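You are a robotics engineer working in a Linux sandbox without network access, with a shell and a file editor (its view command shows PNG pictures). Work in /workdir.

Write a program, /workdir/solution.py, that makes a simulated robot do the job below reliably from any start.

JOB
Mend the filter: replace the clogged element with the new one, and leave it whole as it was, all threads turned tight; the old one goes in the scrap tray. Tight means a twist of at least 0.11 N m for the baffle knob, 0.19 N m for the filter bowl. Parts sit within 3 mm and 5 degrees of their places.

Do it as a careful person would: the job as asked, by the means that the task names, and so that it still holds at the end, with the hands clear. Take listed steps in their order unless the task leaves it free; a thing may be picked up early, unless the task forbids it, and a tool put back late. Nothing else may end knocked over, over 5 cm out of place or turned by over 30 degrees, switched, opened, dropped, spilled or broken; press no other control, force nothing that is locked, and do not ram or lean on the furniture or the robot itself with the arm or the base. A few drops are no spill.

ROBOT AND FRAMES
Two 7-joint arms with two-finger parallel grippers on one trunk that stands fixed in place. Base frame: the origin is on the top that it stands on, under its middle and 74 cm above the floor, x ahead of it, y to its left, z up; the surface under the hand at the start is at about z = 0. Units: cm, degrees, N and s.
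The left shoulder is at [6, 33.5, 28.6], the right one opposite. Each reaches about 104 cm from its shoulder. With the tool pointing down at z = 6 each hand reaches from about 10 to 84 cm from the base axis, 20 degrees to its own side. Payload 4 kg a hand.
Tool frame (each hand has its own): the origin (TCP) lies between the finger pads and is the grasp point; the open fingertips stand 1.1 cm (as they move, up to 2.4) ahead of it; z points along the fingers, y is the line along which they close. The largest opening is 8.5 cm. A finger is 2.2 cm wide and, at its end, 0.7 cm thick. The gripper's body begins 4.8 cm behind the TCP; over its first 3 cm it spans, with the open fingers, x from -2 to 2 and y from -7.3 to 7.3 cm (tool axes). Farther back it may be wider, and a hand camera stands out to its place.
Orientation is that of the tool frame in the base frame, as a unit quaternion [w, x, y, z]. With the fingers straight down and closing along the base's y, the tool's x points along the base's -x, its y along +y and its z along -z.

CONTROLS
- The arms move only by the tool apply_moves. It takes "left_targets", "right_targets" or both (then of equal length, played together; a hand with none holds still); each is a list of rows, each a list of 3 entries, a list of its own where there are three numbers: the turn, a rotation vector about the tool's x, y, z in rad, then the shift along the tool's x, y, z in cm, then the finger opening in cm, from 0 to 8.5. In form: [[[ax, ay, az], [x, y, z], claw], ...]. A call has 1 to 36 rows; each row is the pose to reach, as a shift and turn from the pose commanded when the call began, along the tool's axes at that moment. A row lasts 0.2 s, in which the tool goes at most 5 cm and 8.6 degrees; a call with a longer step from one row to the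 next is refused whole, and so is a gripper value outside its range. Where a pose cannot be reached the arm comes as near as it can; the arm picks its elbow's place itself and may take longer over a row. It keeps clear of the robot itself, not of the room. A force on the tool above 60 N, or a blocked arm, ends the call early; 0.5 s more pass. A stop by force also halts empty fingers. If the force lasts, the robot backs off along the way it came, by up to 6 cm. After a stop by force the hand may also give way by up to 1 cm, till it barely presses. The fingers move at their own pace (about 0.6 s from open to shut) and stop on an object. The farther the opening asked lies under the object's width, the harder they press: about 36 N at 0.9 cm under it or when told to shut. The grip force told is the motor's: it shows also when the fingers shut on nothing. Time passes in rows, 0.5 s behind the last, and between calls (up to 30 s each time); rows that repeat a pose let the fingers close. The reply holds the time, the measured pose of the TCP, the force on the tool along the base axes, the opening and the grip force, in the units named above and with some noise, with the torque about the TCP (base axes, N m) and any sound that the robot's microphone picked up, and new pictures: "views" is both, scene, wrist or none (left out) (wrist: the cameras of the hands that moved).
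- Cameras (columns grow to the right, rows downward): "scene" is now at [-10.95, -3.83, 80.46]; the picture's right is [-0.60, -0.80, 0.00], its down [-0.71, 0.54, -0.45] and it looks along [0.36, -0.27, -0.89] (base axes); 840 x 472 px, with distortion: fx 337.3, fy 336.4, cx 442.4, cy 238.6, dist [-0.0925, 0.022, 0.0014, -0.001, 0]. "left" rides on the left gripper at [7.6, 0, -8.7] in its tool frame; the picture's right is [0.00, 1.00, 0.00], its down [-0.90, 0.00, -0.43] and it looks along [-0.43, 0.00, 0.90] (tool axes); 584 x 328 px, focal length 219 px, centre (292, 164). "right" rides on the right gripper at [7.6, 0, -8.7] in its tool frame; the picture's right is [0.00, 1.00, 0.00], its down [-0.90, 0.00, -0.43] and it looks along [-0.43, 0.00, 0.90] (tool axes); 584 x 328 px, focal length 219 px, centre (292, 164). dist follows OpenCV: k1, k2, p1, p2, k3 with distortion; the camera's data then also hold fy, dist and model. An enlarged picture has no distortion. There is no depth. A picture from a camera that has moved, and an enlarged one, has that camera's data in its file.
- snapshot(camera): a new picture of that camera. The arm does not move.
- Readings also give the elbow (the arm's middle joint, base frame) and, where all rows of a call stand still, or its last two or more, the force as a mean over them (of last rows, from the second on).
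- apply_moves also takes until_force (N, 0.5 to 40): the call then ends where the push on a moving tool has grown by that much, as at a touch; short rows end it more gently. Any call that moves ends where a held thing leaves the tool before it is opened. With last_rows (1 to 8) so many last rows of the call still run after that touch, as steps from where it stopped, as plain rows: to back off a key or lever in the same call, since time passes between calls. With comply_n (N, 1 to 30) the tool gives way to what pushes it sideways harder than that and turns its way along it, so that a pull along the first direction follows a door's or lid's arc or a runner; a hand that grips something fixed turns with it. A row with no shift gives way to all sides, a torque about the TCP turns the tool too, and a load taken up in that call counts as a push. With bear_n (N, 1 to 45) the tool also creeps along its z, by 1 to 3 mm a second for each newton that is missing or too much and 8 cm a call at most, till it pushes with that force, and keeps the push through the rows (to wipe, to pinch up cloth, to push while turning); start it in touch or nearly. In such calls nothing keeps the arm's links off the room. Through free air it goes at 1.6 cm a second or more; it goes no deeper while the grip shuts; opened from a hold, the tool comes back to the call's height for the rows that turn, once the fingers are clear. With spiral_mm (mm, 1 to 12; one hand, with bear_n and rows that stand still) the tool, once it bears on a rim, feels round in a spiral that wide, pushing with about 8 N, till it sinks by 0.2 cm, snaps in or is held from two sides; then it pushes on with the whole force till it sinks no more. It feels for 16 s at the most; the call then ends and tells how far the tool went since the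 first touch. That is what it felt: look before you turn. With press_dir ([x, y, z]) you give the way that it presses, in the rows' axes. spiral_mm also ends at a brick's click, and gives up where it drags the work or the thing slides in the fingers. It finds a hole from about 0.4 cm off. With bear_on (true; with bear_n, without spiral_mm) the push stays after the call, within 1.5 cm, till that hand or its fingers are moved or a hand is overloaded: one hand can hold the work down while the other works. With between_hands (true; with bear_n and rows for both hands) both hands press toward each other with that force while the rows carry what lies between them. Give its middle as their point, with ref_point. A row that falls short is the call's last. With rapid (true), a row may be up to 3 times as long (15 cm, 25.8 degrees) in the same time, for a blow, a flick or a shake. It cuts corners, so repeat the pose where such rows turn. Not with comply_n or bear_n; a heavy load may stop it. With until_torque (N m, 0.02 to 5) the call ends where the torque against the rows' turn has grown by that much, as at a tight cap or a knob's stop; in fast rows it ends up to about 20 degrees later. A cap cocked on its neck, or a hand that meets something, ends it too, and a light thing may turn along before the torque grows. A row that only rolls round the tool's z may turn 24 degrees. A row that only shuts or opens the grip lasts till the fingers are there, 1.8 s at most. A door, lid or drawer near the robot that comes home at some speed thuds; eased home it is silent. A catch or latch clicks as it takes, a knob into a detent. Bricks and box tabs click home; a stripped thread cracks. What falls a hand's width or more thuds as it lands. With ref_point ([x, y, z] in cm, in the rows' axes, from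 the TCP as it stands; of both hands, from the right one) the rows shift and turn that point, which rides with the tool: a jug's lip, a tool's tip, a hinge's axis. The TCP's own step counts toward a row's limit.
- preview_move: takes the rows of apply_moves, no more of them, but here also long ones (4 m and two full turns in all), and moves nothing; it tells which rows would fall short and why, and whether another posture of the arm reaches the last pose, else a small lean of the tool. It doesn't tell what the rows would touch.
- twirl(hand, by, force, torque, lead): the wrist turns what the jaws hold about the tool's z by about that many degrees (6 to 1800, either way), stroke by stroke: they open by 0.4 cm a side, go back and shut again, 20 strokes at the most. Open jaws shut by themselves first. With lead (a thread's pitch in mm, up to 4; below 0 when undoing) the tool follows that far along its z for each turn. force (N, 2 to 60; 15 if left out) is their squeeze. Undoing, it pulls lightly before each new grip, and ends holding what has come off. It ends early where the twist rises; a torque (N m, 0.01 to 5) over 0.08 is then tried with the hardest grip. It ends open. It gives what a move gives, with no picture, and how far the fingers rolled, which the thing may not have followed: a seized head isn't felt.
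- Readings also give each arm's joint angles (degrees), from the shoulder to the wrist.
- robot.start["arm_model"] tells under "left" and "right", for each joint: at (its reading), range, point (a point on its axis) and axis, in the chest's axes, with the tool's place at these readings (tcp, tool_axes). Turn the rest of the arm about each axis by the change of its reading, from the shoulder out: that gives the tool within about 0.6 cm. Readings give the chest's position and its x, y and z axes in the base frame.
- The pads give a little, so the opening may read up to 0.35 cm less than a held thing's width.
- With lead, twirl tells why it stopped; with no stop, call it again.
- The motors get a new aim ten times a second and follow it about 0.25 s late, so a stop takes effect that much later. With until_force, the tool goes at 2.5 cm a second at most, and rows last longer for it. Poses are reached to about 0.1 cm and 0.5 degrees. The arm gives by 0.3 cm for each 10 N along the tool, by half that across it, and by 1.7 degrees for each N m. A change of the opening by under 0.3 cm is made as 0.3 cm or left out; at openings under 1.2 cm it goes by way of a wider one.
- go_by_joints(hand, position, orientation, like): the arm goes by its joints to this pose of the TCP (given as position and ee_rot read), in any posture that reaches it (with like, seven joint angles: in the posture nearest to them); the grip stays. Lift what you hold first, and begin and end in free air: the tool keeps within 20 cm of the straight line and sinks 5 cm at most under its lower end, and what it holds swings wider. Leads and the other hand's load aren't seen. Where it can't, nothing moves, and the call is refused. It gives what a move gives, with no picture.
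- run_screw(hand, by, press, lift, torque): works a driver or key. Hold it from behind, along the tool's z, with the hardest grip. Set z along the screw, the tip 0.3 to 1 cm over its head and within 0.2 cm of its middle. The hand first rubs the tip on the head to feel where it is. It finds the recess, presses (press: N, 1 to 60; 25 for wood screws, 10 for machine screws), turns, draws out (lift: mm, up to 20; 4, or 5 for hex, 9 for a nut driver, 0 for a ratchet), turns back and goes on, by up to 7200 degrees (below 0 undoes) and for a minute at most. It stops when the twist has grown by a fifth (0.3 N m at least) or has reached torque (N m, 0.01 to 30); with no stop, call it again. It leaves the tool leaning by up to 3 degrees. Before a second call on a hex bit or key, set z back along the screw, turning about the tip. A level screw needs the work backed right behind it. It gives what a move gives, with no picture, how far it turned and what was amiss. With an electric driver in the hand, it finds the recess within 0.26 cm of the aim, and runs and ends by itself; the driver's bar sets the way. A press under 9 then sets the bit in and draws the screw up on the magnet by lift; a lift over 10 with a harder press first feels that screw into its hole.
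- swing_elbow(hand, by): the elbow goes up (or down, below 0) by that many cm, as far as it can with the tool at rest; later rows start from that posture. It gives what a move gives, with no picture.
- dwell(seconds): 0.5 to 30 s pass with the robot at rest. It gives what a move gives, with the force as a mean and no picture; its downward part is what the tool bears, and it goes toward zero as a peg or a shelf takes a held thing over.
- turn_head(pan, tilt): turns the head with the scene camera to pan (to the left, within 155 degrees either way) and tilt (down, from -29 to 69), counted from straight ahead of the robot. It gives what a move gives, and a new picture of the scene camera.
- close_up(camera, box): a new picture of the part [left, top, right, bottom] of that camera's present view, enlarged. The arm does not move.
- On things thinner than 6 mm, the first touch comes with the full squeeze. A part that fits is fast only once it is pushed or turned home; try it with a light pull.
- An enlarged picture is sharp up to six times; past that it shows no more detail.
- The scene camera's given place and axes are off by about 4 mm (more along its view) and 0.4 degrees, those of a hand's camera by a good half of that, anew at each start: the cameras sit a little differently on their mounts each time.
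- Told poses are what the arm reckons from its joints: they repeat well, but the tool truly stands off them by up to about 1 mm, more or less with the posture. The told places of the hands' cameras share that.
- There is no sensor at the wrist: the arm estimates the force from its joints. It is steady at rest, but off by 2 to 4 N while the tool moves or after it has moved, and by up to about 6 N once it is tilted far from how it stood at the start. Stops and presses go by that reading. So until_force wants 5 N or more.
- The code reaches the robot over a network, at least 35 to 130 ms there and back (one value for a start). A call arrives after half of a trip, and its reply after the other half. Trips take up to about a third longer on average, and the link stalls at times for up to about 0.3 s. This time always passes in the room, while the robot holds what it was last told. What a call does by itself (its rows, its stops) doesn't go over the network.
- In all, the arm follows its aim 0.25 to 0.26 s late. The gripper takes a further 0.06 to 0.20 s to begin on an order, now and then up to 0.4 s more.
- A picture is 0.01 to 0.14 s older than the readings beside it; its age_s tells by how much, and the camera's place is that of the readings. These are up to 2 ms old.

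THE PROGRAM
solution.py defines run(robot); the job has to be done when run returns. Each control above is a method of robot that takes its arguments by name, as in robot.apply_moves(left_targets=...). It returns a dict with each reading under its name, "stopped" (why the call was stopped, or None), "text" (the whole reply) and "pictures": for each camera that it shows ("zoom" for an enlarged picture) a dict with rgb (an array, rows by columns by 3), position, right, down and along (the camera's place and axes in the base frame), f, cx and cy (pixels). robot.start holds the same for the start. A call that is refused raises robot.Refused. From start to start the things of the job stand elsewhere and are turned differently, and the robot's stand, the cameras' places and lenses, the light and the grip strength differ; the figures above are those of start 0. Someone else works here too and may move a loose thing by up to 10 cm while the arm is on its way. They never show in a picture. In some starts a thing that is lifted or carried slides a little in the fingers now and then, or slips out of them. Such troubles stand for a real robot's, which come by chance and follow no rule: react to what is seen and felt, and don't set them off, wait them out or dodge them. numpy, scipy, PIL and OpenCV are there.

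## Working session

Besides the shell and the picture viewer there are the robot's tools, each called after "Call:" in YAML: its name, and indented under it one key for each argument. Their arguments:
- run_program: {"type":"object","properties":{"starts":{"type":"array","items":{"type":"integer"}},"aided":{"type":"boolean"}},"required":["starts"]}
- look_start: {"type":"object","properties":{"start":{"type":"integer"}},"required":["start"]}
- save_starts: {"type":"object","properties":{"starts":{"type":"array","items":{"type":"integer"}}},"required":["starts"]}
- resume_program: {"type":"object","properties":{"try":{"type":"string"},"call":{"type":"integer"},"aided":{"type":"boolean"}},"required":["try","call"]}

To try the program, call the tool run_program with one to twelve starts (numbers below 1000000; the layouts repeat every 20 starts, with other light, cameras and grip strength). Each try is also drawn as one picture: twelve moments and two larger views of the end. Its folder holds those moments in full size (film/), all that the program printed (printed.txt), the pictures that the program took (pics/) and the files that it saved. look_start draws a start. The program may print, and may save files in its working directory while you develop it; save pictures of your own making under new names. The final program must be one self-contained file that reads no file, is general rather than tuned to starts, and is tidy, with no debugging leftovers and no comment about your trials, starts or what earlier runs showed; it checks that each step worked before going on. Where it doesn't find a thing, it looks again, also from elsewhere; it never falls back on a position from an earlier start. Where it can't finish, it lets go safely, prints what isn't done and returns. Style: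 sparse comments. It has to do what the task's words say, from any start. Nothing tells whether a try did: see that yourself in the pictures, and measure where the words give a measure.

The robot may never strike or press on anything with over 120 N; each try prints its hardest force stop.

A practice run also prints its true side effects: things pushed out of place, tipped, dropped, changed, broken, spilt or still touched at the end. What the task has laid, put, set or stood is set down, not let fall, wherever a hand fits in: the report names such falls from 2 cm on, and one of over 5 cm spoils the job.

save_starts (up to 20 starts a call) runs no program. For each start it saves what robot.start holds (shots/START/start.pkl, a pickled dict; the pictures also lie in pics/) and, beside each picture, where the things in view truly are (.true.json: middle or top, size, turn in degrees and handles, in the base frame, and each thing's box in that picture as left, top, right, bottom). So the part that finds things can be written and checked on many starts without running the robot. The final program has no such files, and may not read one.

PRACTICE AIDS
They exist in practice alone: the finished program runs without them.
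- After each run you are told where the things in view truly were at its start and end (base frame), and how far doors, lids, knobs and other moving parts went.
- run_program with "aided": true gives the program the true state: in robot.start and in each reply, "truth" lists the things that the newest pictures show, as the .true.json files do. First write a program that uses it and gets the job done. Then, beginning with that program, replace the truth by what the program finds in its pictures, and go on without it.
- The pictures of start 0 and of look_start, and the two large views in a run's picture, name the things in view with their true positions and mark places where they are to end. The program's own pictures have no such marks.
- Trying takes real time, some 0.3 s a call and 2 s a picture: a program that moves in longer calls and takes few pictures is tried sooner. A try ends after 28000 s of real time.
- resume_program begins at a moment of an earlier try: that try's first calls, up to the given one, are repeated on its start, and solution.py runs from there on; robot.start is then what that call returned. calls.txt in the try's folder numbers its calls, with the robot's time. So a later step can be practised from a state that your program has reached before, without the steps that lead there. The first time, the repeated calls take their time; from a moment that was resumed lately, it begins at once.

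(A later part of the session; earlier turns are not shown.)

```bash
cd /workdir; for d in runs/008*; do stat -c '%y %n' $d/solution.py $d/printed.txt; done; cut -c1-210 runs/008_start10/printed.txt
```

```text
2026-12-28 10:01:47.643401085 +0000 runs/008_start10/solution.py
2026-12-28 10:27:48.658160958 +0000 runs/008_start10/printed.txt
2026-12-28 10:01:49.123817913 +0000 runs/008_start14/solution.py
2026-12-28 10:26:04.611905759 +0000 runs/008_start14/printed.txt
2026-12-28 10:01:50.548742273 +0000 runs/008_start18/solution.py
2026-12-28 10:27:32.189698239 +0000 runs/008_start18/printed.txt
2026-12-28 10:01:50.439957895 +0000 runs/008_start3/solution.py
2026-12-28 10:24:56.709286891 +0000 runs/008_start3/printed.txt
away     t=3.1 p=[36.02 41.98 41.04] e=[ 0.02 -0.02  0.04] yaw=46.3 l=-0.0 j7=150.3 F=[-1.  -1.   1.3] Tz=-0.04 w=8.52 g=0.1 
home     t=12.9 p=[ 36.   -14.    37.97] e=[0. 0. 0.] yaw=-149.8 l=-0.1 j7=-7.6 F=[0.1 0.2 0.3] Tz=0.03 w=8.52 g=0.1 
[0.1, 8.1, -37.7, 86.2, 5.1, 87.5, -7.6]
spots [array([29., 13.]), array([13., 13.]), array([21., 22.])]
cal      t=17.6 p=[20.93 -1.87 17.07] e=[-0.07  0.13  0.07] yaw=-60.3 l=0.2 j7=29.6 F=[0.5 0.1 1.7] Tz=0.04 w=8.52 g=0.1 
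cal      t=22.9 p=[21.03 -1.89 17.1 ] e=[0.03 0.11 0.1 ] yaw=-240.0 l=-0.4 j7=-127.0 F=[ 0.2 -1.6  0.5] Tz=-0.04 w=8.52 g=0.1 
cal      t=25.9 p=[21.05 -1.89 22.08] e=[0.05 0.11 0.08] yaw=-150.3 l=-0.1 j7=-40.9 F=[ 0.7 -0.6 -0.8] Tz=0.01 w=8.52 g=0.1 
cal      t=27.0 p=[20.98 -1.84 16.05] e=[-0.02  0.16  0.05] yaw=-150.2 l=-0.2 j7=-44.7 F=[-0.2 -1.2  0.4] Tz=0.04 w=8.52 g=0.2 
at       t=28.2 p=[20.93 -1.88 10.39] e=[-0.07  0.12  0.09] yaw=-150.3 l=-0.2 j7=-49.1 F=[-1.  -1.3 -0.5] Tz=-0.04 w=8.52 g=0.1 
pop      t=31.7 p=[21.02 -1.9  12.52] e=[0.02 0.1  0.22] yaw=-150.2 l=-0.2 j7=-47.5 F=[ 0.  -5.2 -0.9] Tz=-0.11 w=5.6 g=32.2  heard: pop
    T bowl guard ([21.0, -1.9, 10.7], -91.0, 1, [6.5, 15.0])
lift     t=33.9 p=[21.05 -1.89 21.63] e=[0.05 0.11 0.13] yaw=-150.2 l=-0.1 j7=-41.0 F=[ 0.1 -1.1 -1.5] Tz=-0.01 w=5.6 g=32.1 
    T bowl guard ([21.0, -1.9, 19.8], -91.0, 1, [15.5, 24.1])
carry    t=36.4 p=[29.06 13.22  6.68] e=[0.06 0.22 0.08] yaw=-150.2 l=-0.1 j7=-47.6 F=[ 0.1 -1.4  0.1] Tz=-0.05 w=5.6 g=32.4 
    T bowl guard ([29.0, 13.2, 4.9], -91.0, 1, [0.6, 9.1])
set      t=38.1 p=[29.08 13.2   6.05] e=[0. 0. 0.] yaw=-150.2 l=-0.2 j7=-47.7 F=[-0.2 -0.1  1.7] Tz=0.1 w=5.6 g=32.1 stopped in row 5 (right hand): the force on the tool changed by as much as was asked; the 
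carry    t=41.7 p=[20.9  -2.14 15.94] e=[-0.1  -0.14 -0.06] yaw=-150.2 l=0.1 j7=-45.2 F=[ 1.5  0.3 -0.9] Tz=-0.03 w=8.52 g=0.0 
grip     t=46.0 p=[21.03 -2.02 10.25] e=[ 0.03 -0.02 -0.05] yaw=-260.7 l=-0.1 j7=-98.4 F=[ 2.7 -0.3  0.7] Tz=-0.12 w=4.8 g=32.8 
probe    t=46.8 p=[21.04 -2.02 10.25] e=[ 0.04 -0.02 -0.05] yaw=-256.9 l=-0.3 j7=-95.6 F=[ 2.3 -1.   0.3] Tz=-0.36 w=4.8 g=32.5 
probe    t=47.6 p=[21.04 -2.02 10.26] e=[ 0.04 -0.02 -0.04] yaw=-252.9 l=-0.1 j7=-92.4 F=[ 3.2 -2.   0.8] Tz=-0.36 w=4.8 g=33.3 
probe    t=48.4 p=[21.05 -2.01 10.26] e=[ 0.05 -0.01 -0.04] yaw=-249.0 l=0.0 j7=-89.6 F=[ 2.7 -1.9  0.1] Tz=-0.35 w=4.8 g=32.7 
probe    t=49.2 p=[21.05 -2.01 10.26] e=[ 0.05 -0.01 -0.04] yaw=-245.0 l=-0.0 j7=-86.4 F=[ 3.  -0.3  1. ] Tz=-0.33 w=4.8 g=32.5 
probe    t=50.0 p=[21.05 -2.01 10.26] e=[ 0.05 -0.01 -0.04] yaw=-240.9 l=0.0 j7=-83.4 F=[3.3 0.8 0.3] Tz=-0.22 w=4.8 g=32.1 
probe    t=50.7 p=[21.06 -2.01 10.27] e=[ 0.06 -0.01 -0.03] yaw=-236.7 l=-0.0 j7=-80.0 F=[2.7 0.1 1.7] Tz=-0.17 w=4.8 g=32.5 
probe    t=51.5 p=[21.06 -2.01 10.27] e=[ 0.06 -0.01 -0.03] yaw=-232.5 l=0.0 j7=-76.8 F=[2.7 0.1 0.4] Tz=-0.05 w=4.8 g=32.5 
probe    t=52.3 p=[21.07 -2.   10.27] e=[ 0.07  0.   -0.03] yaw=-228.7 l=0.0 j7=-73.8 F=[3.7 0.6 0.4] Tz=-0.03 w=4.8 g=33.1 
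undo320  t=56.8 p=[21.04 -2.06 10.41] e=[ 0.04 -0.06 -0.34] yaw=59.5 l=-0.4 j7=112.3 F=[ 1.1  2.3 -8.5] Tz=0.01 w=4.8 g=32.3 
undo640  t=67.5 p=[21.03 -2.08 10.67] e=[ 0.03 -0.08 -0.26] yaw=59.6 l=-0.2 j7=111.8 F=[ 4.2  1.6 -5. ] Tz=-0.06 w=4.84 g=34.1 
undo960  t=78.1 p=[21.03 -2.1  11.02] e=[ 0.03 -0.1  -0.08] yaw=59.7 l=-0.2 j7=114.8 F=[-0.7  0.8 -0.8] Tz=-0.13 w=4.84 g=33.7 
    T filter bowl ([20.9, -2.0, 18.0], 150.0, 1, [13.3, 22.6])
carry    t=86.7 p=[12.98 12.93  6.54] e=[-0.02 -0.07 -0.06] yaw=-149.7 l=0.3 j7=-68.6 F=[ 0.8 -0.7  0.4] Tz=0.03 w=4.84 g=33.3 
    T filter bowl ([12.9, 12.8, 5.5], -59.0, 0, [0.9, 10.1])
set      t=88.6 p=[12.96 12.95  5.64] e=[0. 0. 0.] yaw=-149.7 l=0.1 j7=-68.9 F=[ 0.6 -1.8  1.5] Tz=-0.03 w=4.84 g=33.9 stopped in row 6 (right hand): the force on the tool changed by as much as was asked; the 
carry    t=92.0 p=[20.96 -2.11 14.43] e=[-0.04 -0.11 -0.07] yaw=-149.7 l=0.1 j7=-46.0 F=[ 0.  -0.3  0.5] Tz=0.03 w=7.56 g=0.0 
grip     t=96.5 p=[21.05 -2.03 12.43] e=[ 0.05 -0.03  0.13] yaw=-262.0 l=-0.5 j7=-104.9 F=[-0.4  0.3  3.6] Tz=0.03 w=2.56 g=30.4 
probe    t=97.3 p=[21.05 -2.   12.41] e=[0.05 0.   0.11] yaw=-258.4 l=-0.4 j7=-102.1 F=[ 0.3 -0.8  4.7] Tz=-0.24 w=2.52 g=29.3 
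probe    t=98.1 p=[21.05 -2.03 12.4 ] e=[ 0.05 -0.03  0.1 ] yaw=-254.6 l=-0.3 j7=-99.4 F=[1.  0.7 1.1] Tz=-0.15 w=2.52 g=28.5 
probe    t=99.3 p=[21.06 -2.03 12.4 ] e=[ 0.06 -0.03  0.1 ] yaw=-249.9 l=-0.2 j7=-95.8 F=[ 1.7 -0.9  2.8] Tz=0.03 w=2.52 g=35.9 
probe    t=100.1 p=[21.07 -2.02 12.4 ] e=[ 0.07 -0.02  0.1 ] yaw=-245.9 l=-0.2 j7=-92.6 F=[ 2.8 -0.9  2.9] Tz=-0.07 w=2.52 g=36.9 
probe    t=101.0 p=[21.07 -2.02 12.4 ] e=[ 0.07 -0.02  0.1 ] yaw=-242.0 l=-0.1 j7=-89.6 F=[ 3.1 -0.5  2.9] Tz=-0.09 w=2.52 g=36.2 
probe    t=101.8 p=[21.07 -2.02 12.4 ] e=[ 0.07 -0.02  0.1 ] yaw=-238.3 l=-0.1 j7=-86.7 F=[ 3.  -0.9  1.9] Tz=-0.06 w=2.52 g=36.7 
probe    t=102.5 p=[21.08 -2.02 12.4 ] e=[ 0.08 -0.02  0.1 ] yaw=-234.3 l=-0.2 j7=-83.6 F=[ 3.2 -0.2  0.8] Tz=0.03 w=2.52 g=36.5 
probe    t=103.3 p=[21.08 -2.01 12.4 ] e=[ 0.08 -0.01  0.1 ] yaw=-230.2 l=0.0 j7=-80.5 F=[3.3 0.3 3.6] Tz=-0.03 w=2.52 g=36.4 
undo320  t=107.9 p=[21.04 -2.05 12.47] e=[ 0.04 -0.05 -0.19] yaw=58.2 l=-0.5 j7=115.9 F=[ 2.8  2.1 -2.3] Tz=0.0 w=2.52 g=36.0 
undo640  t=118.6 p=[21.01 -2.07 12.58] e=[ 0.01 -0.07 -0.17] yaw=58.2 l=-0.3 j7=107.6 F=[ 3.1  0.6 -2.5] Tz=0.07 w=2.56 g=31.6 
undo960  t=129.2 p=[21.03 -2.02 12.66] e=[ 0.03 -0.02 -0.18] yaw=58.2 l=-0.4 j7=115.6 F=[ 2.7  0.2 -1.3] Tz=-0.03 w=2.56 g=33.0 
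undo1280 t=140.0 p=[21.06 -2.03 12.76] e=[ 0.06 -0.03 -0.17] yaw=58.0 l=-0.4 j7=109.3 F=[ 1.3  0.  -3.2] Tz=-0.08 w=2.52 g=31.5 
undo1600 t=150.8 p=[21.04 -2.02 12.85] e=[ 0.04 -0.02 -0.16] yaw=58.2 l=-0.4 j7=110.0 F=[ 1.3  2.8 -3.3] Tz=-0.03 w=2.6 g=31.2 
undo1920 t=161.4 p=[21.01 -2.09 12.93] e=[ 0.01 -0.09 -0.17] yaw=57.8 l=-0.3 j7=109.4 F=[ 2.4  1.5 -3.1] Tz=-0.11 w=2.56 g=33.2 
undo2240 t=172.6 p=[20.98 -2.04 13.13] e=[-0.02 -0.04 -0.06] yaw=58.0 l=-0.4 j7=112.3 F=[ 2.2 -0.2  0.1] Tz=-0.15 w=2.52 g=31.9 
    T baffle knob ([20.9, -2.0, 15.0], -17.0, 0, [14.2, 15.8])
carry    t=180.6 p=[21.02 21.99  3.65] e=[ 0.02 -0.01  0.05] yaw=-150.1 l=0.1 j7=-62.0 F=[-0.9  0.5  0. ] Tz=-0.16 w=2.52 g=31.4 
    T baffle knob ([20.9, 21.9, 1.6], 134.0, 1, [0.8, 2.4])
set      t=182.4 p=[21.11 22.01  2.84] e=[0. 0. 0.] yaw=-150.1 l=0.0 j7=-61.9 F=[-0.2  0.5  1. ] Tz=-0.06 w=2.52 g=31.7 stopped in row 6 (right hand): the force on the tool changed by as much as was asked; the 
carry    t=186.3 p=[20.86 -2.17 13.45] e=[-0.14 -0.17 -0.05] yaw=-150.1 l=0.0 j7=-51.5 F=[-0.7 -1.8  0.8] Tz=-0.02 w=4.52 g=0.0 
old      t=188.3 p=[20.87 -2.05  9.77] e=[-0.13 -0.05 -0.03] yaw=-150.1 l=0.0 j7=-55.3 F=[-0.6  0.4 -0.2] Tz=-0.05 w=2.8 g=17.4 
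old up   t=190.1 p=[20.88 -2.11 16.46] e=[-0.12 -0.11 -0.04] yaw=-150.1 l=0.1 j7=-48.4 F=[-0.4  1.1  0. ] Tz=-0.13 w=2.8 g=17.8 
    T clogged element ([21.0, -2.0, 14.5], -90.0, 0, [12.7, 16.3])
carry    t=192.3 p=[ 30.81 -19.53  12.97] e=[-0.19 -0.13 -0.03] yaw=-150.2 l=0.1 j7=-9.8 F=[ 0.1 -0.3  0.5] Tz=-0.15 w=2.8 g=17.7 
    T scrap tray ([31.0, -19.4, 1.4], -108.0, 0, [0.0, 2.8])
    T clogged element ([30.9, -19.4, 11.0], -90.0, 0, [9.2, 12.8])
set      t=195.5 p=[ 30.83 -19.46   4.16] e=[0. 0. 0.] yaw=-150.1 l=0.1 j7=-20.8 F=[-0.7 -0.1 -0.9] Tz=-0.01 w=2.8 g=17.5 stopped in row 7 (right hand): the force on the tool changed by as much as was asked; th
    T clogged element ([31.0, -19.3, 2.2], -90.0, 0, [0.4, 4.0])
carry    t=200.1 p=[20.98 -2.01 14.  ] e=[-0.02 -0.01  0.  ] yaw=-150.1 l=0.1 j7=-49.6 F=[ 0.2 -0.1  0.2] Tz=-0.06 w=4.0 g=0.1 
carry    t=202.3 p=[ 8.47 -3.3   7.99] e=[-0.03  0.   -0.01] yaw=-180.1 l=0.0 j7=-96.3 F=[-1.5 -0.5  1.1] Tz=-0.02 w=5.0 g=0.1 
    T new element ([8.5, -3.3, 1.8], -42.0, 0, [0.0, 3.6])
at       t=203.6 p=[ 8.52 -3.35  3.75] e=[ 0.02 -0.05 -0.05] yaw=-180.0 l=-0.0 j7=-98.6 F=[-0.1 -0.1  0.1] Tz=-0.05 w=5.0 g=0.1 
pick     t=204.6 p=[ 8.52 -3.33  3.78] e=[ 0.02 -0.03 -0.02] yaw=-179.9 l=-0.0 j7=-98.6 F=[-0.5 -0.1 -0.2] Tz=-0.09 w=2.72 g=17.6 
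carry    t=206.8 p=[21.   -2.03 15.23] e=[ 0.   -0.03  0.03] yaw=-150.2 l=0.2 j7=-49.8 F=[-1.   0.9  0.5] Tz=-0.11 w=2.72 g=17.0 
    T new element ([21.0, -2.0, 13.2], -13.0, 0, [11.4, 15.0])
off [ 0.    0.03 -2.03]
on stud  t=209.2 p=[20.94 -2.03 12.5 ] e=[-0.06 -0.03  0.  ] yaw=-150.3 l=0.1 j7=-52.5 F=[0.7 0.6 0.9] Tz=-0.03 w=2.72 g=17.1 
    T new element ([20.9, -2.0, 10.5], -13.0, 0, [8.7, 12.3])
seated   t=211.4 p=[20.99 -2.03  9.79] e=[0. 0. 0.] yaw=-150.3 l=0.1 j7=-55.0 F=[-1.9 -1.5  3. ] Tz=-0.02 w=2.72 g=17.1 stopped in row 7 (right hand): the force on the tool changed by as much as was asked; the 
    T new element ([21.0, -2.0, 7.8], -13.0, 0, [6.0, 9.6])
carry    t=216.2 p=[20.79 22.    7.07] e=[-0.11  0.1   0.07] yaw=-149.7 l=0.1 j7=-60.0 F=[1.2 0.7 0.9] Tz=-0.11 w=4.56 g=0.1 
    T baffle knob ([20.9, 21.9, 0.8], 134.0, 0, [0.0, 1.6])
at       t=217.5 p=[20.75 21.89  2.68] e=[-0.15 -0.01 -0.02] yaw=-149.7 l=-0.1 j7=-60.9 F=[-0.8  0.2  0.3] Tz=0.01 w=4.56 g=0.1 
pick     t=218.7 p=[20.73 21.9   2.82] e=[-0.17  0.    0.12] yaw=-149.7 l=-0.1 j7=-60.8 F=[-0.6  0.4  1. ] Tz=-0.14 w=2.52 g=32.6 
carry    t=225.4 p=[21.02 -1.99 14.22] e=[0.02 0.01 0.02] yaw=59.9 l=-0.1 j7=116.1 F=[0.5 0.7 0.8] Tz=-0.07 w=2.52 g=32.4 
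    T baffle knob ([20.8, -2.2, 12.2], -16.0, 0, [11.4, 13.0])
on stud  t=227.3 p=[21.05 -2.02 13.5 ] e=[0. 0. 0.] yaw=60.3 l=-0.1 j7=116.0 F=[-0.7 -0.3  1.7] Tz=-0.03 w=2.52 g=31.4 stopped in row 6 (right hand): the force on the tool changed by as much as was asked; the 
    T baffle knob ([20.8, -2.3, 11.5], -15.0, 0, [10.7, 12.3])
do276    t=231.6 p=[20.94 -1.9  13.42] e=[-0.06  0.1   0.12] yaw=-216.3 l=-0.2 j7=-46.4 F=[-0.2  0.7  2.4] Tz=-0.06 w=2.52 g=32.3 
do596    t=242.9 p=[21.01 -1.94 13.34] e=[0.01 0.06 0.12] yaw=-215.9 l=-0.2 j7=-45.0 F=[-0.1 -2.3  3.4] Tz=-0.07 w=2.6 g=31.8 
do916    t=254.3 p=[21.03 -1.94 13.21] e=[0.03 0.06 0.07] yaw=-216.2 l=-0.1 j7=-45.3 F=[ 0.6 -2.2  0.6] Tz=-0.01 w=2.52 g=31.5 
do1236   t=265.2 p=[21.02 -1.92 13.13] e=[0.02 0.08 0.12] yaw=-216.0 l=-0.1 j7=-45.5 F=[ 0.3 -1.9  2.6] Tz=0.01 w=2.56 g=30.8 
do1556   t=276.7 p=[21.06 -1.95 13.06] e=[0.06 0.05 0.13] yaw=-216.1 l=-0.1 j7=-45.7 F=[-1.7 -1.5  1.3] Tz=-0.01 w=2.6 g=33.8 
do1876   t=289.2 p=[21.01 -1.94 12.95] e=[0.01 0.06 0.09] yaw=-215.9 l=0.0 j7=-120.4 F=[ 1.  -2.4  3.6] Tz=0.09 w=2.52 g=31.0 
do2196   t=302.4 p=[21.03 -1.97 12.89] e=[0.03 0.03 0.14] yaw=-216.0 l=0.1 j7=-122.9 F=[ 1.9 -1.2  4.2] Tz=-0.11 w=2.56 g=30.8 
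do2412   t=315.7 p=[21.07 -2.01 12.86] e=[0. 0. 0.] yaw=-111.8 l=-0.2 j7=-42.7 F=[ 1.2 -0.4  0.6] Tz=0.03 w=2.6 g=33.5 stopped in row 21 (right hand): the torque grew by the amount asked; the commanded pose is
    T baffle knob ([21.0, -2.0, 10.4], 71.0, 0, [9.6, 11.2])
probe    t=316.6 p=[21.07 -2.01 12.86] e=[0. 0. 0.] yaw=-115.1 l=-0.2 j7=-45.2 F=[ 0.  -1.2  0.1] Tz=0.05 w=2.6 g=33.5 
probe    t=317.4 p=[21.07 -2.01 12.85] e=[ 0.    0.   -0.01] yaw=-118.2 l=-0.2 j7=-47.5 F=[-0.8  0.4  0.7] Tz=0.02 w=2.6 g=33.9 
probe    t=318.1 p=[21.07 -2.01 12.85] e=[ 0.    0.   -0.01] yaw=-121.0 l=-0.3 j7=-49.7 F=[-0.6  0.8  0.1] Tz=0.02 w=2.6 g=33.3 
probe    t=318.9 p=[21.07 -2.01 12.85] e=[ 0.    0.   -0.01] yaw=-124.1 l=-0.2 j7=-51.9 F=[ 0.3 -0.1  1.3] Tz=0.11 w=2.6 g=33.5 
probe    t=319.7 p=[21.07 -2.01 12.85] e=[ 0.    0.   -0.01] yaw=-127.2 l=-0.3 j7=-54.3 F=[-0.3  0.9  0.6] Tz=-0.01 w=2.6 g=33.5 
probe    t=320.4 p=[21.07 -2.   12.85] e=[ 0.    0.01 -0.01] yaw=-129.9 l=-0.3 j7=-56.4 F=[-0.6  1.7  0.3] Tz=0.07 w=2.6 g=33.7 
probe    t=321.2 p=[21.07 -2.   12.85] e=[ 0.    0.01 -0.01] yaw=-133.0 l=-0.3 j7=-58.7 F=[-1.9  1.   0.8] Tz=0.15 w=2.6 g=33.5 
probe    t=322.0 p=[21.07 -2.   12.85] e=[ 0.    0.01 -0.01] yaw=-136.0 l=-0.3 j7=-60.8 F=[-1.4  0.4  0.3] Tz=-0.08 w=2.6 g=33.7 
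probe    t=322.8 p=[21.07 -2.   12.84] e=[ 0.    0.01 -0.02] yaw=-138.8 l=-0.3 j7=-63.7 F=[-1.7  0.5 -0.2] Tz=0.31 w=2.6 g=33.5 
probe    t=323.8 p=[21.09 -1.98 12.82] e=[ 0.02  0.03 -0.04] yaw=-141.8 l=-0.3 j7=-65.9 F=[-1.1  0.3  0.6] Tz=0.24 w=2.56 g=33.0 
probe    t=324.5 p=[21.08 -1.99 12.82] e=[ 0.01  0.02 -0.04] yaw=-144.6 l=-0.2 j7=-67.9 F=[-0.6  0.3  1.1] Tz=0.12 w=2.56 g=32.4 
probe    t=325.3 p=[21.09 -1.99 12.82] e=[ 0.02  0.02 -0.04] yaw=-147.7 l=-0.2 j7=-70.2 F=[-0.1  0.3  1.3] Tz=0.2 w=2.52 g=31.6 
probe    t=326.1 p=[21.09 -1.98 12.82] e=[ 0.02  0.03 -0.04] yaw=-150.5 l=-0.2 j7=-72.3 F=[0.3 0.  1.7] Tz=0.15 w=2.52 g=31.4 
probe    t=326.9 p=[21.09 -1.99 12.82] e=[ 0.02  0.02 -0.04] yaw=-153.5 l=-0.2 j7=-74.5 F=[ 0.1 -0.2  2.3] Tz=0.19 w=2.52 g=31.6 
    T baffle knob ([21.0, -2.0, 10.4], 42.0, 0, [9.6, 11.2])
carry    t=330.0 p=[12.78 12.87 13.  ] e=[-0.02  0.07  0.  ] yaw=-150.3 l=-0.0 j7=-85.1 F=[-1.  -0.1  1.5] Tz=-0.09 w=7.52 g=0.0 
    T filter bowl ([12.8, 12.8, 4.6], -59.0, 0, [0.0, 9.2])
at       t=331.5 p=[12.89 12.87  5.67] e=[ 0.09  0.07 -0.03] yaw=-150.3 l=0.0 j7=-90.4 F=[-0.4  0.   1.2] Tz=-0.1 w=7.52 g=0.1 
pick     t=332.7 p=[12.88 12.83  5.71] e=[0.08 0.03 0.01] yaw=-150.3 l=0.1 j7=-90.4 F=[-0.2 -0.4  2. ] Tz=-0.03 w=4.84 g=34.0 
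carry    t=339.6 p=[20.98 -1.97 17.99] e=[-0.02  0.03 -0.01] yaw=59.7 l=0.3 j7=103.0 F=[-1.3  0.2 -0.1] Tz=-0.09 w=4.84 g=33.3 
    T filter bowl ([20.9, -2.0, 16.9], 151.0, 0, [12.2, 21.5])
on neck  t=343.7 p=[21.09 -1.94 10.72] e=[0. 0. 0.] yaw=59.7 l=0.2 j7=99.9 F=[ 2.8 -1.2 -1. ] Tz=-0.04 w=4.84 g=33.4 stopped in row 16 (right hand): the force on the tool changed by as much as was asked; the
    T filter bowl ([21.0, -2.0, 9.6], 151.0, 0, [5.0, 14.2])
do260    t=347.7 p=[21.03 -1.96 10.56] e=[0.03 0.04 0.04] yaw=-200.0 l=-0.3 j7=-27.4 F=[ 1.7  1.8 -0.8] Tz=-0.11 w=4.84 g=33.7 
do325    t=356.6 p=[21.07 -1.99 10.58] e=[0. 0. 0.] yaw=55.0 l=-0.5 j7=99.9 F=[ 0.4 -0.2 -0.2] Tz=-0.08 w=4.84 g=32.9 stopped in row 7 (right hand): the torque grew by the amount asked; the commanded pose is 
    T filter bowl ([21.0, -2.0, 9.4], -173.0, 0, [4.8, 14.0])
probe    t=357.6 p=[21.07 -1.98 10.58] e=[0.   0.01 0.  ] yaw=52.0 l=-0.1 j7=97.5 F=[-0.5 -1.4 -0.2] Tz=0.05 w=4.84 g=33.0 
probe    t=358.4 p=[21.07 -1.98 10.58] e=[0.   0.01 0.  ] yaw=49.3 l=-0.1 j7=95.0 F=[ 0.2 -1.2  0. ] Tz=0.0 w=4.84 g=32.7 
probe    t=359.1 p=[21.07 -1.98 10.58] e=[0.   0.01 0.  ] yaw=46.3 l=-0.1 j7=92.4 F=[-0.3 -0.8  0.1] Tz=-0.01 w=4.84 g=33.1 
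probe    t=359.9 p=[21.08 -1.98 10.58] e=[0.01 0.01 0.  ] yaw=43.1 l=-0.1 j7=89.5 F=[-0.7 -0.6  0.4] Tz=-0.1 w=4.84 g=33.2 
probe    t=360.7 p=[21.08 -1.98 10.57] e=[ 0.01  0.01 -0.01] yaw=40.0 l=-0.1 j7=86.3 F=[-0.1 -0.2  0.7] Tz=-0.06 w=4.84 g=32.3 
probe    t=361.5 p=[21.08 -1.98 10.57] e=[ 0.01  0.01 -0.01] yaw=37.0 l=-0.2 j7=83.6 F=[-1.3 -0.3  1. ] Tz=-0.04 w=4.84 g=32.9 
probe    t=362.2 p=[21.08 -1.98 10.57] e=[ 0.01  0.01 -0.01] yaw=34.2 l=-0.2 j7=81.1 F=[-1.9 -0.9  1.1] Tz=-0.07 w=4.84 g=32.8 
probe    t=363.2 p=[21.08 -1.98 10.57] e=[ 0.01  0.01 -0.01] yaw=31.0 l=-0.2 j7=78.3 F=[-2.  -1.7  1. ] Tz=-0.01 w=4.84 g=33.0 
probe    t=364.0 p=[21.08 -1.98 10.57] e=[ 0.01  0.01 -0.01] yaw=28.0 l=-0.2 j7=75.6 F=[-1.5 -1.6  1.2] Tz=0.03 w=4.84 g=32.6 
probe    t=364.7 p=[21.08 -1.98 10.57] e=[ 0.01  0.01 -0.01] yaw=25.2 l=-0.2 j7=73.1 F=[-0.7 -0.7  0.2] Tz=0.0 w=4.84 g=33.0 
probe    t=365.5 p=[21.08 -1.99 10.57] e=[ 0.01  0.   -0.01] yaw=22.1 l=-0.2 j7=70.3 F=[-0.8 -1.1 -0.2] Tz=0.0 w=4.84 g=33.0 
probe    t=366.3 p=[21.09 -1.99 10.55] e=[ 0.02  0.   -0.03] yaw=19.0 l=-0.2 j7=67.7 F=[-0.8 -0.7  0.3] Tz=0.05 w=4.84 g=32.7 
probe    t=367.1 p=[21.09 -1.99 10.55] e=[ 0.02  0.   -0.03] yaw=16.1 l=-0.2 j7=64.7 F=[-1.3 -1.   0.6] Tz=0.02 w=4.84 g=33.0 
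probe    t=367.8 p=[21.09 -1.99 10.55] e=[ 0.02  0.   -0.03] yaw=13.2 l=-0.2 j7=62.2 F=[-1.7 -0.2  1. ] Tz=0.02 w=4.84 g=33.1 
    T filter bowl ([21.0, -2.0, 9.4], 145.0, 0, [4.8, 14.0])
carry    t=374.4 p=[29.02 13.26 12.96] e=[ 0.02  0.06 -0.04] yaw=-150.0 l=-0.1 j7=-60.8 F=[-1.2  0.5  1.6] Tz=0.0 w=8.52 g=0.2 
    T bowl guard ([29.0, 13.2, 4.2], -91.0, 0, [0.0, 8.4])
at       t=375.9 p=[28.96 13.22  5.65] e=[-0.04  0.02 -0.05] yaw=-149.9 l=-0.1 j7=-64.6 F=[-1.4 -0.3  1.8] Tz=0.07 w=8.52 g=0.0 
pick     t=377.1 p=[29.   13.2   5.68] e=[ 0.    0.   -0.02] yaw=-149.9 l=-0.1 j7=-64.5 F=[-1.   0.3  1.9] Tz=0.02 w=5.6 g=31.1 
carry    t=379.4 p=[20.94 -2.04 20.48] e=[-0.06 -0.04 -0.02] yaw=-149.9 l=0.0 j7=-57.6 F=[-0.8  1.3 -1.7] Tz=-0.04 w=5.56 g=31.5 
    T bowl guard ([21.0, -2.0, 19.0], -92.0, 0, [14.8, 23.2])
guard on t=384.5 p=[21.02 -2.02 10.41] e=[0. 0. 0.] yaw=-149.9 l=0.0 j7=-70.0 F=[-1.4 -1.3  1.7] Tz=0.01 w=5.56 g=31.3 stopped in row 21 (right hand): the force on the tool changed by as much as was asked; the
    T bowl guard ([21.0, -2.0, 9.0], -92.0, 0, [4.7, 13.2])
    T bowl guard ([21.0, -2.0, 9.0], -92.0, 0, [4.7, 13.2])
touch    t=390.3 p=[20.96 -1.94 15.56] e=[0. 0. 0.] yaw=-149.9 l=0.0 j7=-62.6 F=[ 0.4 -0.2  1.9] Tz=-0.01 w=2.8 g=0.0 stopped in row 8 (right hand): the force on the tool changed by as much as was asked; the 
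press    t=391.1 p=[20.96 -1.94 15.55] e=[0.   0.   0.29] yaw=-149.9 l=0.1 j7=-62.7 F=[-0.3 -1.6  8.7] Tz=-0.03 w=2.84 g=0.3 
press    t=391.9 p=[20.95 -1.93 15.55] e=[-0.01  0.01  0.59] yaw=-149.9 l=0.3 j7=-62.7 F=[-0.8 -1.7 16.1] Tz=-0.03 w=2.84 g=1.0 
press    t=393.3 p=[20.91 -1.83 15.57] e=[-0.05  0.11  0.91] yaw=-149.7 l=0.4 j7=-62.9 F=[-1.5 -3.3 23.9] Tz=-0.07 w=2.56 g=5.3 
press    t=394.5 p=[20.92 -1.81 15.31] e=[-0.04  0.13  0.95] yaw=-149.9 l=0.3 j7=-63.4 F=[-3.4 -2.6 25.3] Tz=-0.13 w=3.92 g=6.1 
press    t=396.4 p=[20.92 -1.73 15.53] e=[-0.04  0.21  1.47] yaw=-149.9 l=0.2 j7=-62.7 F=[-2.2 -2.1 32. ] Tz=-0.11 w=2.56 g=0.1 
    T bowl guard ([21.0, -2.0, 9.0], -92.0, 0, [4.7, 13.2])
```

```bash
cd /workdir && for s in 14 18 3; do echo == $s; python3 - <<E
import re
L=open('runs/008_start$s/printed.txt').read().split('\n')
out=[];pr=[]
for l in L:
    if l.startswith('probe'):
        pr.append(re.search(r'Tz=(\S+)',l).group(1)); continue
    if pr: out.append('   probe '+' '.join(pr)); pr=[]
    if l.startswith(('carry','at ','cal','press','touch','set','pick')) and 'stopped in' not in l or l.startswith(('set','touch')): continue
    l=re.sub(r' t=\S+| l=\S+| e=\[[^\]]*\]|stopped in row \d+ \(right hand\): the|; the.*','',l)
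    if l.startswith('    T'): 
        l=re.sub(r', \[[^\]]*\]\)$','',l.strip()[2:]); out[-1]+=' | '+l; continue
    if l.startswith(('undo','do')): l=re.sub(r'p=\[\s*\S+\s+\S+\s+(\S+)\s*\]',r'z=\1',l); l=re.sub(r' F=\[[^\]]*\]| w=\S+| g=\S+| j7=\S+| yaw=\S+','',l)
    else: l=re.sub(r' j7=\S+| yaw=\S+| Tz=\S+','',l)
    out.append(l)
print('\n'.join(out[2:]))
E
done | sed 's/  */ /g' | cut -c1-330
```

```text
== 14
[4.6, 7.5, -32.2, 86.3, 4.2, 87.4, -6.8]
spots [array([21., 5.]), array([33., 8.]), array([12., 13.])]
pop p=[ 20.86 -11.98 12.37] F=[-1.2 1. -0.4] w=5.6 g=35.7 heard: pop | bowl guard ([21.0, -11.9, 10.8], -90.0, 0
lift p=[ 20.84 -12.01 21.55] F=[-0.9 -0.4 -0.5] w=5.6 g=35.3 | bowl guard ([21.0, -12.0, 20.0], -90.0, 0 | bowl guard ([20.9, 5.1, 5.1], -90.0, 0
grip p=[ 20.99 -11.91 10.32] F=[-2.7 3.1 1.7] w=4.83 g=37.9 
 probe -0.35 -0.31 -0.15 -0.15 -0.1 -0.06 -0.04 0.05
undo320 z=10.54 Tz=-0.04 
undo640 z=10.68 Tz=0.02 
undo960 z=11.1 Tz=-0.21 | filter bowl ([21.1, -12.0, 17.9], 151.0, 0 | filter bowl ([33.1, 8.1, 5.4], -50.0, 0
grip p=[ 21.01 -12.03 12.39] F=[-1.7 -0.2 1.7] w=2.59 g=36.3 
 probe -0.18 -0.06 -0.08 -0.07 -0.04 -0.04 -0.06 -0.06
undo320 z=12.48 Tz=0.06 
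undo640 z=12.57 Tz=0.01 
undo960 z=12.67 Tz=-0.03 
undo1280 z=12.79 Tz=0.0 
undo1600 z=12.85 Tz=0.06 
undo1920 z=12.93 Tz=-0.16 
undo2240 z=13.19 Tz=-0.04 | baffle knob ([21.1, -12.0, 15.0], -10.0, 0 | baffle knob ([12.0, 12.9, 1.6], 149.0, 0
old p=[ 20.9 -12.03 9.78] F=[-0.5 0.8 1.1] w=2.8 g=19.2 
old up p=[ 20.94 -12.02 16.49] F=[-0.2 0.4 0.6] w=2.8 g=19.1 | clogged element ([21.0, -12.0, 14.5], -90.0, 0 | scrap tray ([26.4, -27.6, 1.4], -69.0, 0 | clogged element ([25.5, -27.9, 11.1], -102.0, 25 | clogged element ([25.2, -28.0, 2.2], -102.0, 0 | new element ([30.2, -2.9, 1.8], 152.0, 0 | new element ([21.0, -12.1, 13.2]
off [-0.02 -0.09 -1.98]
on stud p=[ 21.03 -11.99 12.5 ] F=[-0.1 1.1 0.8] w=2.8 g=19.3 | new element ([21.0, -12.0, 10.5], -178.0, 0
seated p=[ 21.05 -12. 9.78] F=[-1.1 2. 1.8] w=2.8 g=18.7 force on the tool changed by as much as was asked | new element ([21.1, -12.0, 7.8], -178.0, 0 | baffle knob ([12.0, 12.9, 0.8], 149.0, 0 | baffle knob ([21.0, -11.9, 12.2], -18.0, 0
on stud p=[ 20.99 -11.96 13.38] F=[-0.4 0.9 -1. ] w=2.59 g=35.4 force on the tool changed by as much as was asked | baffle knob ([21.0, -12.0, 11.3], -18.0, 0
do265 z=12.96 Tz=0.09 
do585 z=12.86 Tz=0.01 
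do905 z=12.77 Tz=0.02 
do1225 z=12.63 Tz=-0.11 
do1545 z=12.55 Tz=0.03 
do1865 z=12.48 Tz=0.03 
do2167 z=12.38 Tz=-0.17 torque grew by the amount asked | baffle knob ([21.0, -12.0, 10.4], -29.0, 0
 probe 0.05 0.14 0.2 0.31 0.22 0.32 0.26 0.36 | baffle knob ([21.0, -12.0, 10.4], -48.0, 0 | filter bowl ([33.1, 8.0, 4.6], -51.0, 0 | filter bowl ([20.9, -12.1, 16.9], 142.0, 0
on neck p=[ 21.1 -11.88 10.7 ] F=[-1.9 5.2 5.7] w=4.8 g=36.8 force on the tool changed by as much as was asked | filter bowl ([21.0, -12.0, 9.6], 142.0, 0
do246 z=10.53 Tz=-0.01 
do269 z=10.64 Tz=-0.08 torque grew by the amount asked | filter bowl ([21.0, -12.0, 9.5], -126.0, 0
 probe 0.01 -0.12 0.0 -0.02 -0.1 0.02 0.01 -0.04 0.0 0.05 0.0 0.08 0.05 -0.02 | filter bowl ([21.0, -12.0, 9.4], -169.0, 0 | bowl guard ([20.9, 5.0, 4.2], -90.0, 0 | bowl guard ([20.9, -12.0, 18.9], -90.0, 0
guard on p=[ 21.05 -11.96 10.53] F=[-1.3 0.3 2.1] w=5.6 g=36.1 force on the tool changed by as much as was asked | bowl guard ([21.0, -12.0, 9.0], -90.0, 0 | bowl guard ([21.0, -12.0, 9.0], -90.0, 0 | bowl guard ([21.0, -12.0, 9.0], -91.0, 0

== 18
[3.0, 7.5, -34.1, 86.4, 4.4, 87.3, -6.7]
spots [array([16., 15.]), array([27., 21.]), array([31., -9.])]
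pop p=[15.99 -1.95 11.64] F=[ 0.5 -3.1 -21.9] w=5.6 g=37.7 heard: pop | bowl guard ([15.9, -2.0, 10.0], -90.0, 2
lift p=[16.02 -1.83 21.7 ] F=[-0.2 -2.5 -2. ] w=5.6 g=37.4 | bowl guard ([16.0, -1.9, 19.9], -91.0, 2 | bowl guard ([16.0, 15.1, 4.8], -91.0, 2
grip p=[16. -1.97 10.3 ] F=[-0.5 0.5 0. ] w=4.84 g=39.3 
 probe -0.37 -0.28 -0.26 -0.23 -0.11 -0.03 0.04 -0.04
undo227 z=10.41 Tz=0.0 
undo454 z=10.55 Tz=-0.01 
undo681 z=10.64 Tz=0.03 
undo908 z=11.04 Tz=-0.01 | filter bowl ([16.0, -2.1, 17.9], 99.0, 0 | filter bowl ([26.8, 21.0, 5.5], -26.0, 0
grip p=[16.01 -1.96 12.45] F=[-0.7 -0.1 2.2] w=2.56 g=38.3 
 probe -0.12 -0.22 -0.06 -0.02 0.0 0.13 -0.02 0.1
undo208 z=12.47 Tz=-0.01 
undo416 z=12.51 Tz=0.07 
undo623 z=12.61 Tz=0.01 
undo831 z=12.65 Tz=0.05 
undo1039 z=12.7 Tz=-0.02 
undo1247 z=12.76 Tz=0.05 
undo1454 z=12.81 Tz=-0.06 
undo1662 z=12.89 Tz=0.08 
undo1870 z=12.94 Tz=-0.05 
undo2078 z=12.99 Tz=0.01 
undo2286 z=13.22 Tz=-0.12 | baffle knob ([16.0, -2.0, 15.0], 19.0, 0 | baffle knob ([30.8, -9.1, 1.5], -106.0, 0
old p=[16.05 -2.01 9.91] F=[0.4 0.3 1.1] w=2.81 g=16.8 
old up p=[16.04 -2.03 16.54] F=[ 1.8 -0.8 0.9] w=2.81 g=16.4 | clogged element ([16.0, -2.0, 14.5], -91.0, 0 | scrap tray ([21.0, -21.3, 1.4], -101.0, 0 | clogged element ([20.4, -21.9, 11.2], -79.0, 25 | clogged element ([20.1, -21.9, 2.2], -89.0, 0 | new element ([27.9, 9.4, 1.8], 144.0, 0 | new element ([16.0, -1.9, 13.3], 17
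off [ 0.12 0.08 -1.87]
on stud p=[15.92 -2. 13.01] F=[-1. -1.4 2.3] w=2.75 g=16.6 force on the tool changed by as much as was asked | new element ([16.0, -1.9, 11.1], 174.0, 0
spiral p=[16.02 -2.03 9.6 ] F=[-0.4 -0.5 1.6] w=2.72 g=19.8 stopped in row 2 (right hand): it sank and bears again, or is held from two sides
seated p=[16.02 -2.04 9.6 ] F=[-0.8 -0.7 2.2] w=2.72 g=19.5 force on the tool changed by as much as was asked | new element ([16.0, -2.0, 7.8], 167.0, 0 | baffle knob ([30.8, -9.0, 0.8], -106.0, 0 | baffle knob ([15.8, -2.0, 12.1], 19.0, 1
on stud p=[15.97 -2.03 13.58] F=[-1.1 -1.7 2.3] w=2.52 g=42.5 force on the tool changed by as much as was asked | baffle knob ([15.8, -1.9, 11.5], 19.0, 1
do201 z=13.08 Tz=0.07 
do403 z=13.07 Tz=0.06 
do604 z=13.05 Tz=0.02 
do806 z=13.01 Tz=0.05 
do1008 z=12.97 Tz=0.02 
do1209 z=12.96 Tz=-0.06 
do1411 z=12.93 Tz=0.04 
do1612 z=12.85 Tz=0.04 
do1814 z=12.86 Tz=0.05 
do2016 z=12.87 Tz=0.0 
do2199 z=12.79 Tz=-0.18 torque grew by the amount asked | baffle knob ([16.0, -2.0, 10.4], -14.0, 0
 probe 0.27 0.33 0.22 0.41 | baffle knob ([16.0, -2.0, 10.4], -22.0, 0 | filter bowl ([26.2, 22.2, 4.6], -24.0, 0 | filter bowl ([15.8, -2.0, 17.0], 100.0, 0
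on neck p=[16.1 -2.06 10.67] F=[ 2.6 -1.2 2.9] w=4.75 g=35.9 force on the tool changed by as much as was asked | filter bowl ([16.0, -2.0, 9.6], 100.0, 0
do176 z=10.58 Tz=0.1 
do352 z=10.46 Tz=0.05 
do364 z=10.44 Tz=-0.1 torque grew by the amount asked | filter bowl ([16.0, -2.0, 9.4], 96.0, 0
 probe 0.06 0.11 0.02 0.01 -0.06 0.03 -0.07 0.01 0.12 0.06 0.02 0.0 0.02 0.03 | filter bowl ([16.0, -2.0, 9.4], 54.0, 0 | bowl guard ([16.1, 15.3, 4.2], -91.0, 0 | bowl guard ([16.0, -2.0, 19.1], -92.0, 0
guard on p=[15.99 -1.98 10.33] F=[ 0.7 -2.1 1.1] w=5.6 g=36.6 force on the tool changed by as much as was asked | bowl guard ([16.0, -2.0, 8.9], -92.0, 0 | bowl guard ([16.0, -2.0, 8.9], -92.0, 0 | bowl guard ([16.0, -2.0, 8.9], -92.0, 0

== 3
[2.5, 7.4, -34.3, 86.6, 4.3, 87.0, -6.7]
spots [array([21., 10.]), array([33., 10.]), array([12., 17.])]
pop p=[20.89 -7. 12.43] F=[-0.8 -4. -0.9] w=5.61 g=28.4 heard: pop | bowl guard ([21.0, -6.9, 10.7], -91.0, 1
lift p=[20.94 -6.95 21.63] F=[ 1. -2.2 -1.7] w=5.61 g=28.9 | bowl guard ([21.1, -6.9, 19.9], -91.0, 1 | bowl guard ([20.9, 10.0, 4.9], -91.0, 1
grip p=[21.04 -7.03 10.37] F=[ 0.7 -2. 0.9] w=4.83 g=30.4 
 probe -0.28 -0.16 -0.25 -0.21 -0.09 -0.04 0.01 0.01
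undo320 z=10.54 Tz=-0.07 
undo640 z=10.61 Tz=0.06 
undo960 z=11.07 Tz=0.07 | filter bowl ([21.0, -7.0, 15.8], 152.0, 0 | filter bowl ([33.0, 9.9, 4.6], -49.0, 0
grip p=[21.03 -6.98 12.43] F=[ 1.9 -1.2 3. ] w=2.58 g=29.2 
 probe -0.13 -0.15 -0.06 -0.03 0.0 0.0 0.04 0.05
undo320 z=12.48 Tz=-0.02 
undo640 z=12.57 Tz=0.07 
undo960 z=12.65 Tz=-0.02 
undo1280 z=12.74 Tz=0.1 
undo1600 z=12.85 Tz=0.03 
undo1920 z=12.92 Tz=-0.05 
undo2240 z=13.19 Tz=-0.01 | baffle knob ([21.0, -7.0, 15.0], -20.0, 0 | baffle knob ([11.9, 16.9, 1.7], 136.0, 1
old p=[20.85 -7.03 9.77] F=[ 0.2 -2.1 0.7] w=2.79 g=18.3 
old up p=[20.87 -7.07 16.51] F=[ 0.5 -0.4 0.1] w=2.79 g=18.8 | clogged element ([21.0, -7.0, 14.5], -90.0, 0 | scrap tray ([38.7, -18.8, 1.4], -66.0, 0 | clogged element ([38.7, -18.8, 11.1], -90.0, 0 | clogged element ([38.7, -18.8, 2.2], -90.0, 0 | new element ([31.6, -1.5, 1.8], 127.0, 0 | new element ([21.0, -7.1, 13.1], 157
off [-0.04 -0.09 -2.08]
on stud p=[21.04 -7.02 12.5 ] F=[ 0.9 -0.2 0.9] w=2.75 g=18.8 | new element ([21.0, -7.1, 10.5], 157.0, 0
seated p=[21.05 -6.96 9.83] F=[-1.1 -0.9 1.4] w=2.75 g=18.5 force on the tool changed by as much as was asked | new element ([21.0, -7.0, 7.8], 158.0, 0 | baffle knob ([11.9, 16.9, 0.8], 136.0, 0 | baffle knob ([20.8, -7.2, 12.2], -20.0, 0
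on stud p=[20.98 -7.03 13.49] F=[ 0.7 -0.2 1. ] w=2.52 g=27.5 force on the tool changed by as much as was asked | baffle knob ([20.9, -7.2, 11.5], -20.0, 0
do268 z=13.4 Tz=0.05 
do588 z=13.24 Tz=0.1 
do908 z=13.07 Tz=-0.03 
do1228 z=12.94 Tz=0.02 
do1548 z=12.74 Tz=0.16 
do1589 z=12.74 Tz=0.16 torque grew by the amount asked | baffle knob ([21.0, -7.0, 10.6], -170.0, 0
 probe 0.14 0.14 0.16 0.09 0.2 0.15 0.09 0.04 -0.01 0.03 0.06 -0.02 0.05 0.1 | baffle knob ([21.0, -7.0, 10.6], 148.0, 0 | filter bowl ([32.9, 9.9, 4.6], -49.0, 0 | filter bowl ([20.9, -7.1, 16.2], 156.0, 0
on neck p=[21.05 -6.94 11.41] F=[ 0.4 -1.2 2.8] w=4.76 g=29.7 force on the tool changed by as much as was asked | filter bowl ([21.0, -7.0, 9.6], 156.0, 0
do256 z=11.3 Tz=0.08 
do273 z=11.32 Tz=0.08 torque grew by the amount asked | filter bowl ([21.0, -7.0, 9.5], -117.0, 0
 probe 0.11 0.11 0.06 0.06 0.09 0.1 0.07 0.04 0.03 0.04 0.11 0.1 0.11 0.06 | filter bowl ([21.0, -7.0, 9.4], -159.0, 0 | bowl guard ([21.0, 10.1, 4.2], -92.0, 0 | bowl guard ([21.0, -7.1, 19.0], -92.0, 0
guard on p=[20.96 -7. 10.53] F=[ 0.9 -3.2 2.4] w=5.58 g=28.5 force on the tool changed by as much as was asked | bowl guard ([21.0, -7.0, 9.0], -92.0, 0 | bowl guard ([21.0, -7.0, 9.0], -92.0, 0 | bowl guard ([21.0, -7.0, 9.0], -92.0, 0
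```

View /workdir/runs/008_start18/film.png

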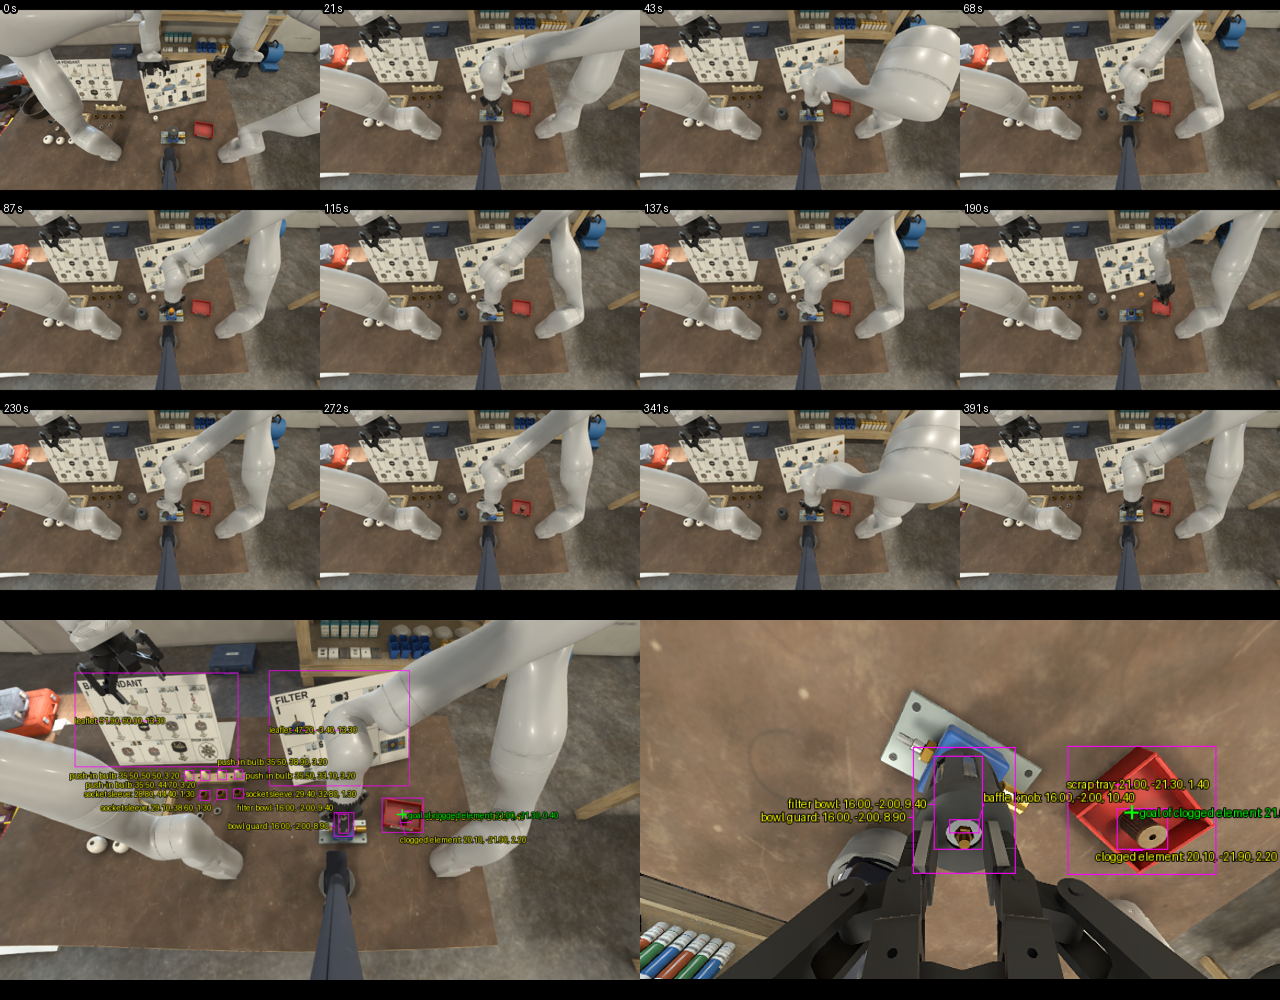

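```bash
cd /workdir && ls runs/008_start3/*.pkl | xargs -n1 basename | tr '\n' ' ' && cat > dev/pk.py <<'E'
import sys,pickle,numpy as np
from PIL import Image, ImageDraw
def sheet(out,cols,w,items):
    h=int(w*0.565); rows=(len(items)+cols-1)//cols
    W=Image.new('RGB',(cols*w,rows*h))
    for i,(name,rgb) in enumerate(items):
        im=Image.fromarray(rgb); k=min(w/im.width,h/im.height); im=im.resize((int(im.width*k),int(im.height*k)),Image.LANCZOS)
        ImageDraw.Draw(im).text((2,2),name,fill=(255,255,0))
        W.paste(im,((i%cols)*w,(i//cols)*h))
    W.save(out)
if __name__=='__main__':
    sheet(sys.argv[1],int(sys.argv[2]),int(sys.argv[3]),[(f[-40:],pickle.load(open(f,'rb'))['pic']['rgb']) for f in sys.argv[4:]])
E
cd runs/008_start3 && python3 ../../dev/pk.py /tmp/s.png 4 460 d003* d007* d009* d011* d012* d013* d014* d015* d017* d018* d019* d020* d021* d022* d023* d024* d025* d026* d027* d028* d031* d032* d034* d036*
```

```text
d001_head.pkl d002_survey.pkl d003_cal.pkl d004_cal.pkl d005_cal.pkl d006_cal.pkl d007_guard_on.pkl d008_guard_pop.pkl d009_guard_held.pkl d010_guard_held.pkl d011_bowl_on.pkl d012_bowl_held.pkl d013_bowl_held.pkl d014_knob_on.pkl d015_knob_held.pkl d016_knob_held.pkl d017_old_on.pkl d018_old_held.pkl d019_tray.pkl d020_intray.pkl d021_stud.pkl d022_find_element.pkl d023_new_held.pkl d024_new_in.pkl d025_new_on.pkl d026_find_knob.pkl d027_knob_held.pkl d028_knob_in.pkl d029_seat.pkl d030_seat.pkl d031_find_bowl.pkl d032_bowl_held.pkl d033_bowl_in.pkl d034_seat.pkl d035_seat.pkl d036_find_guard.pkl d037_guard_held.pkl d038_guard_in.pkl d039_guard_loose.pkl d040_end.pkl 
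```

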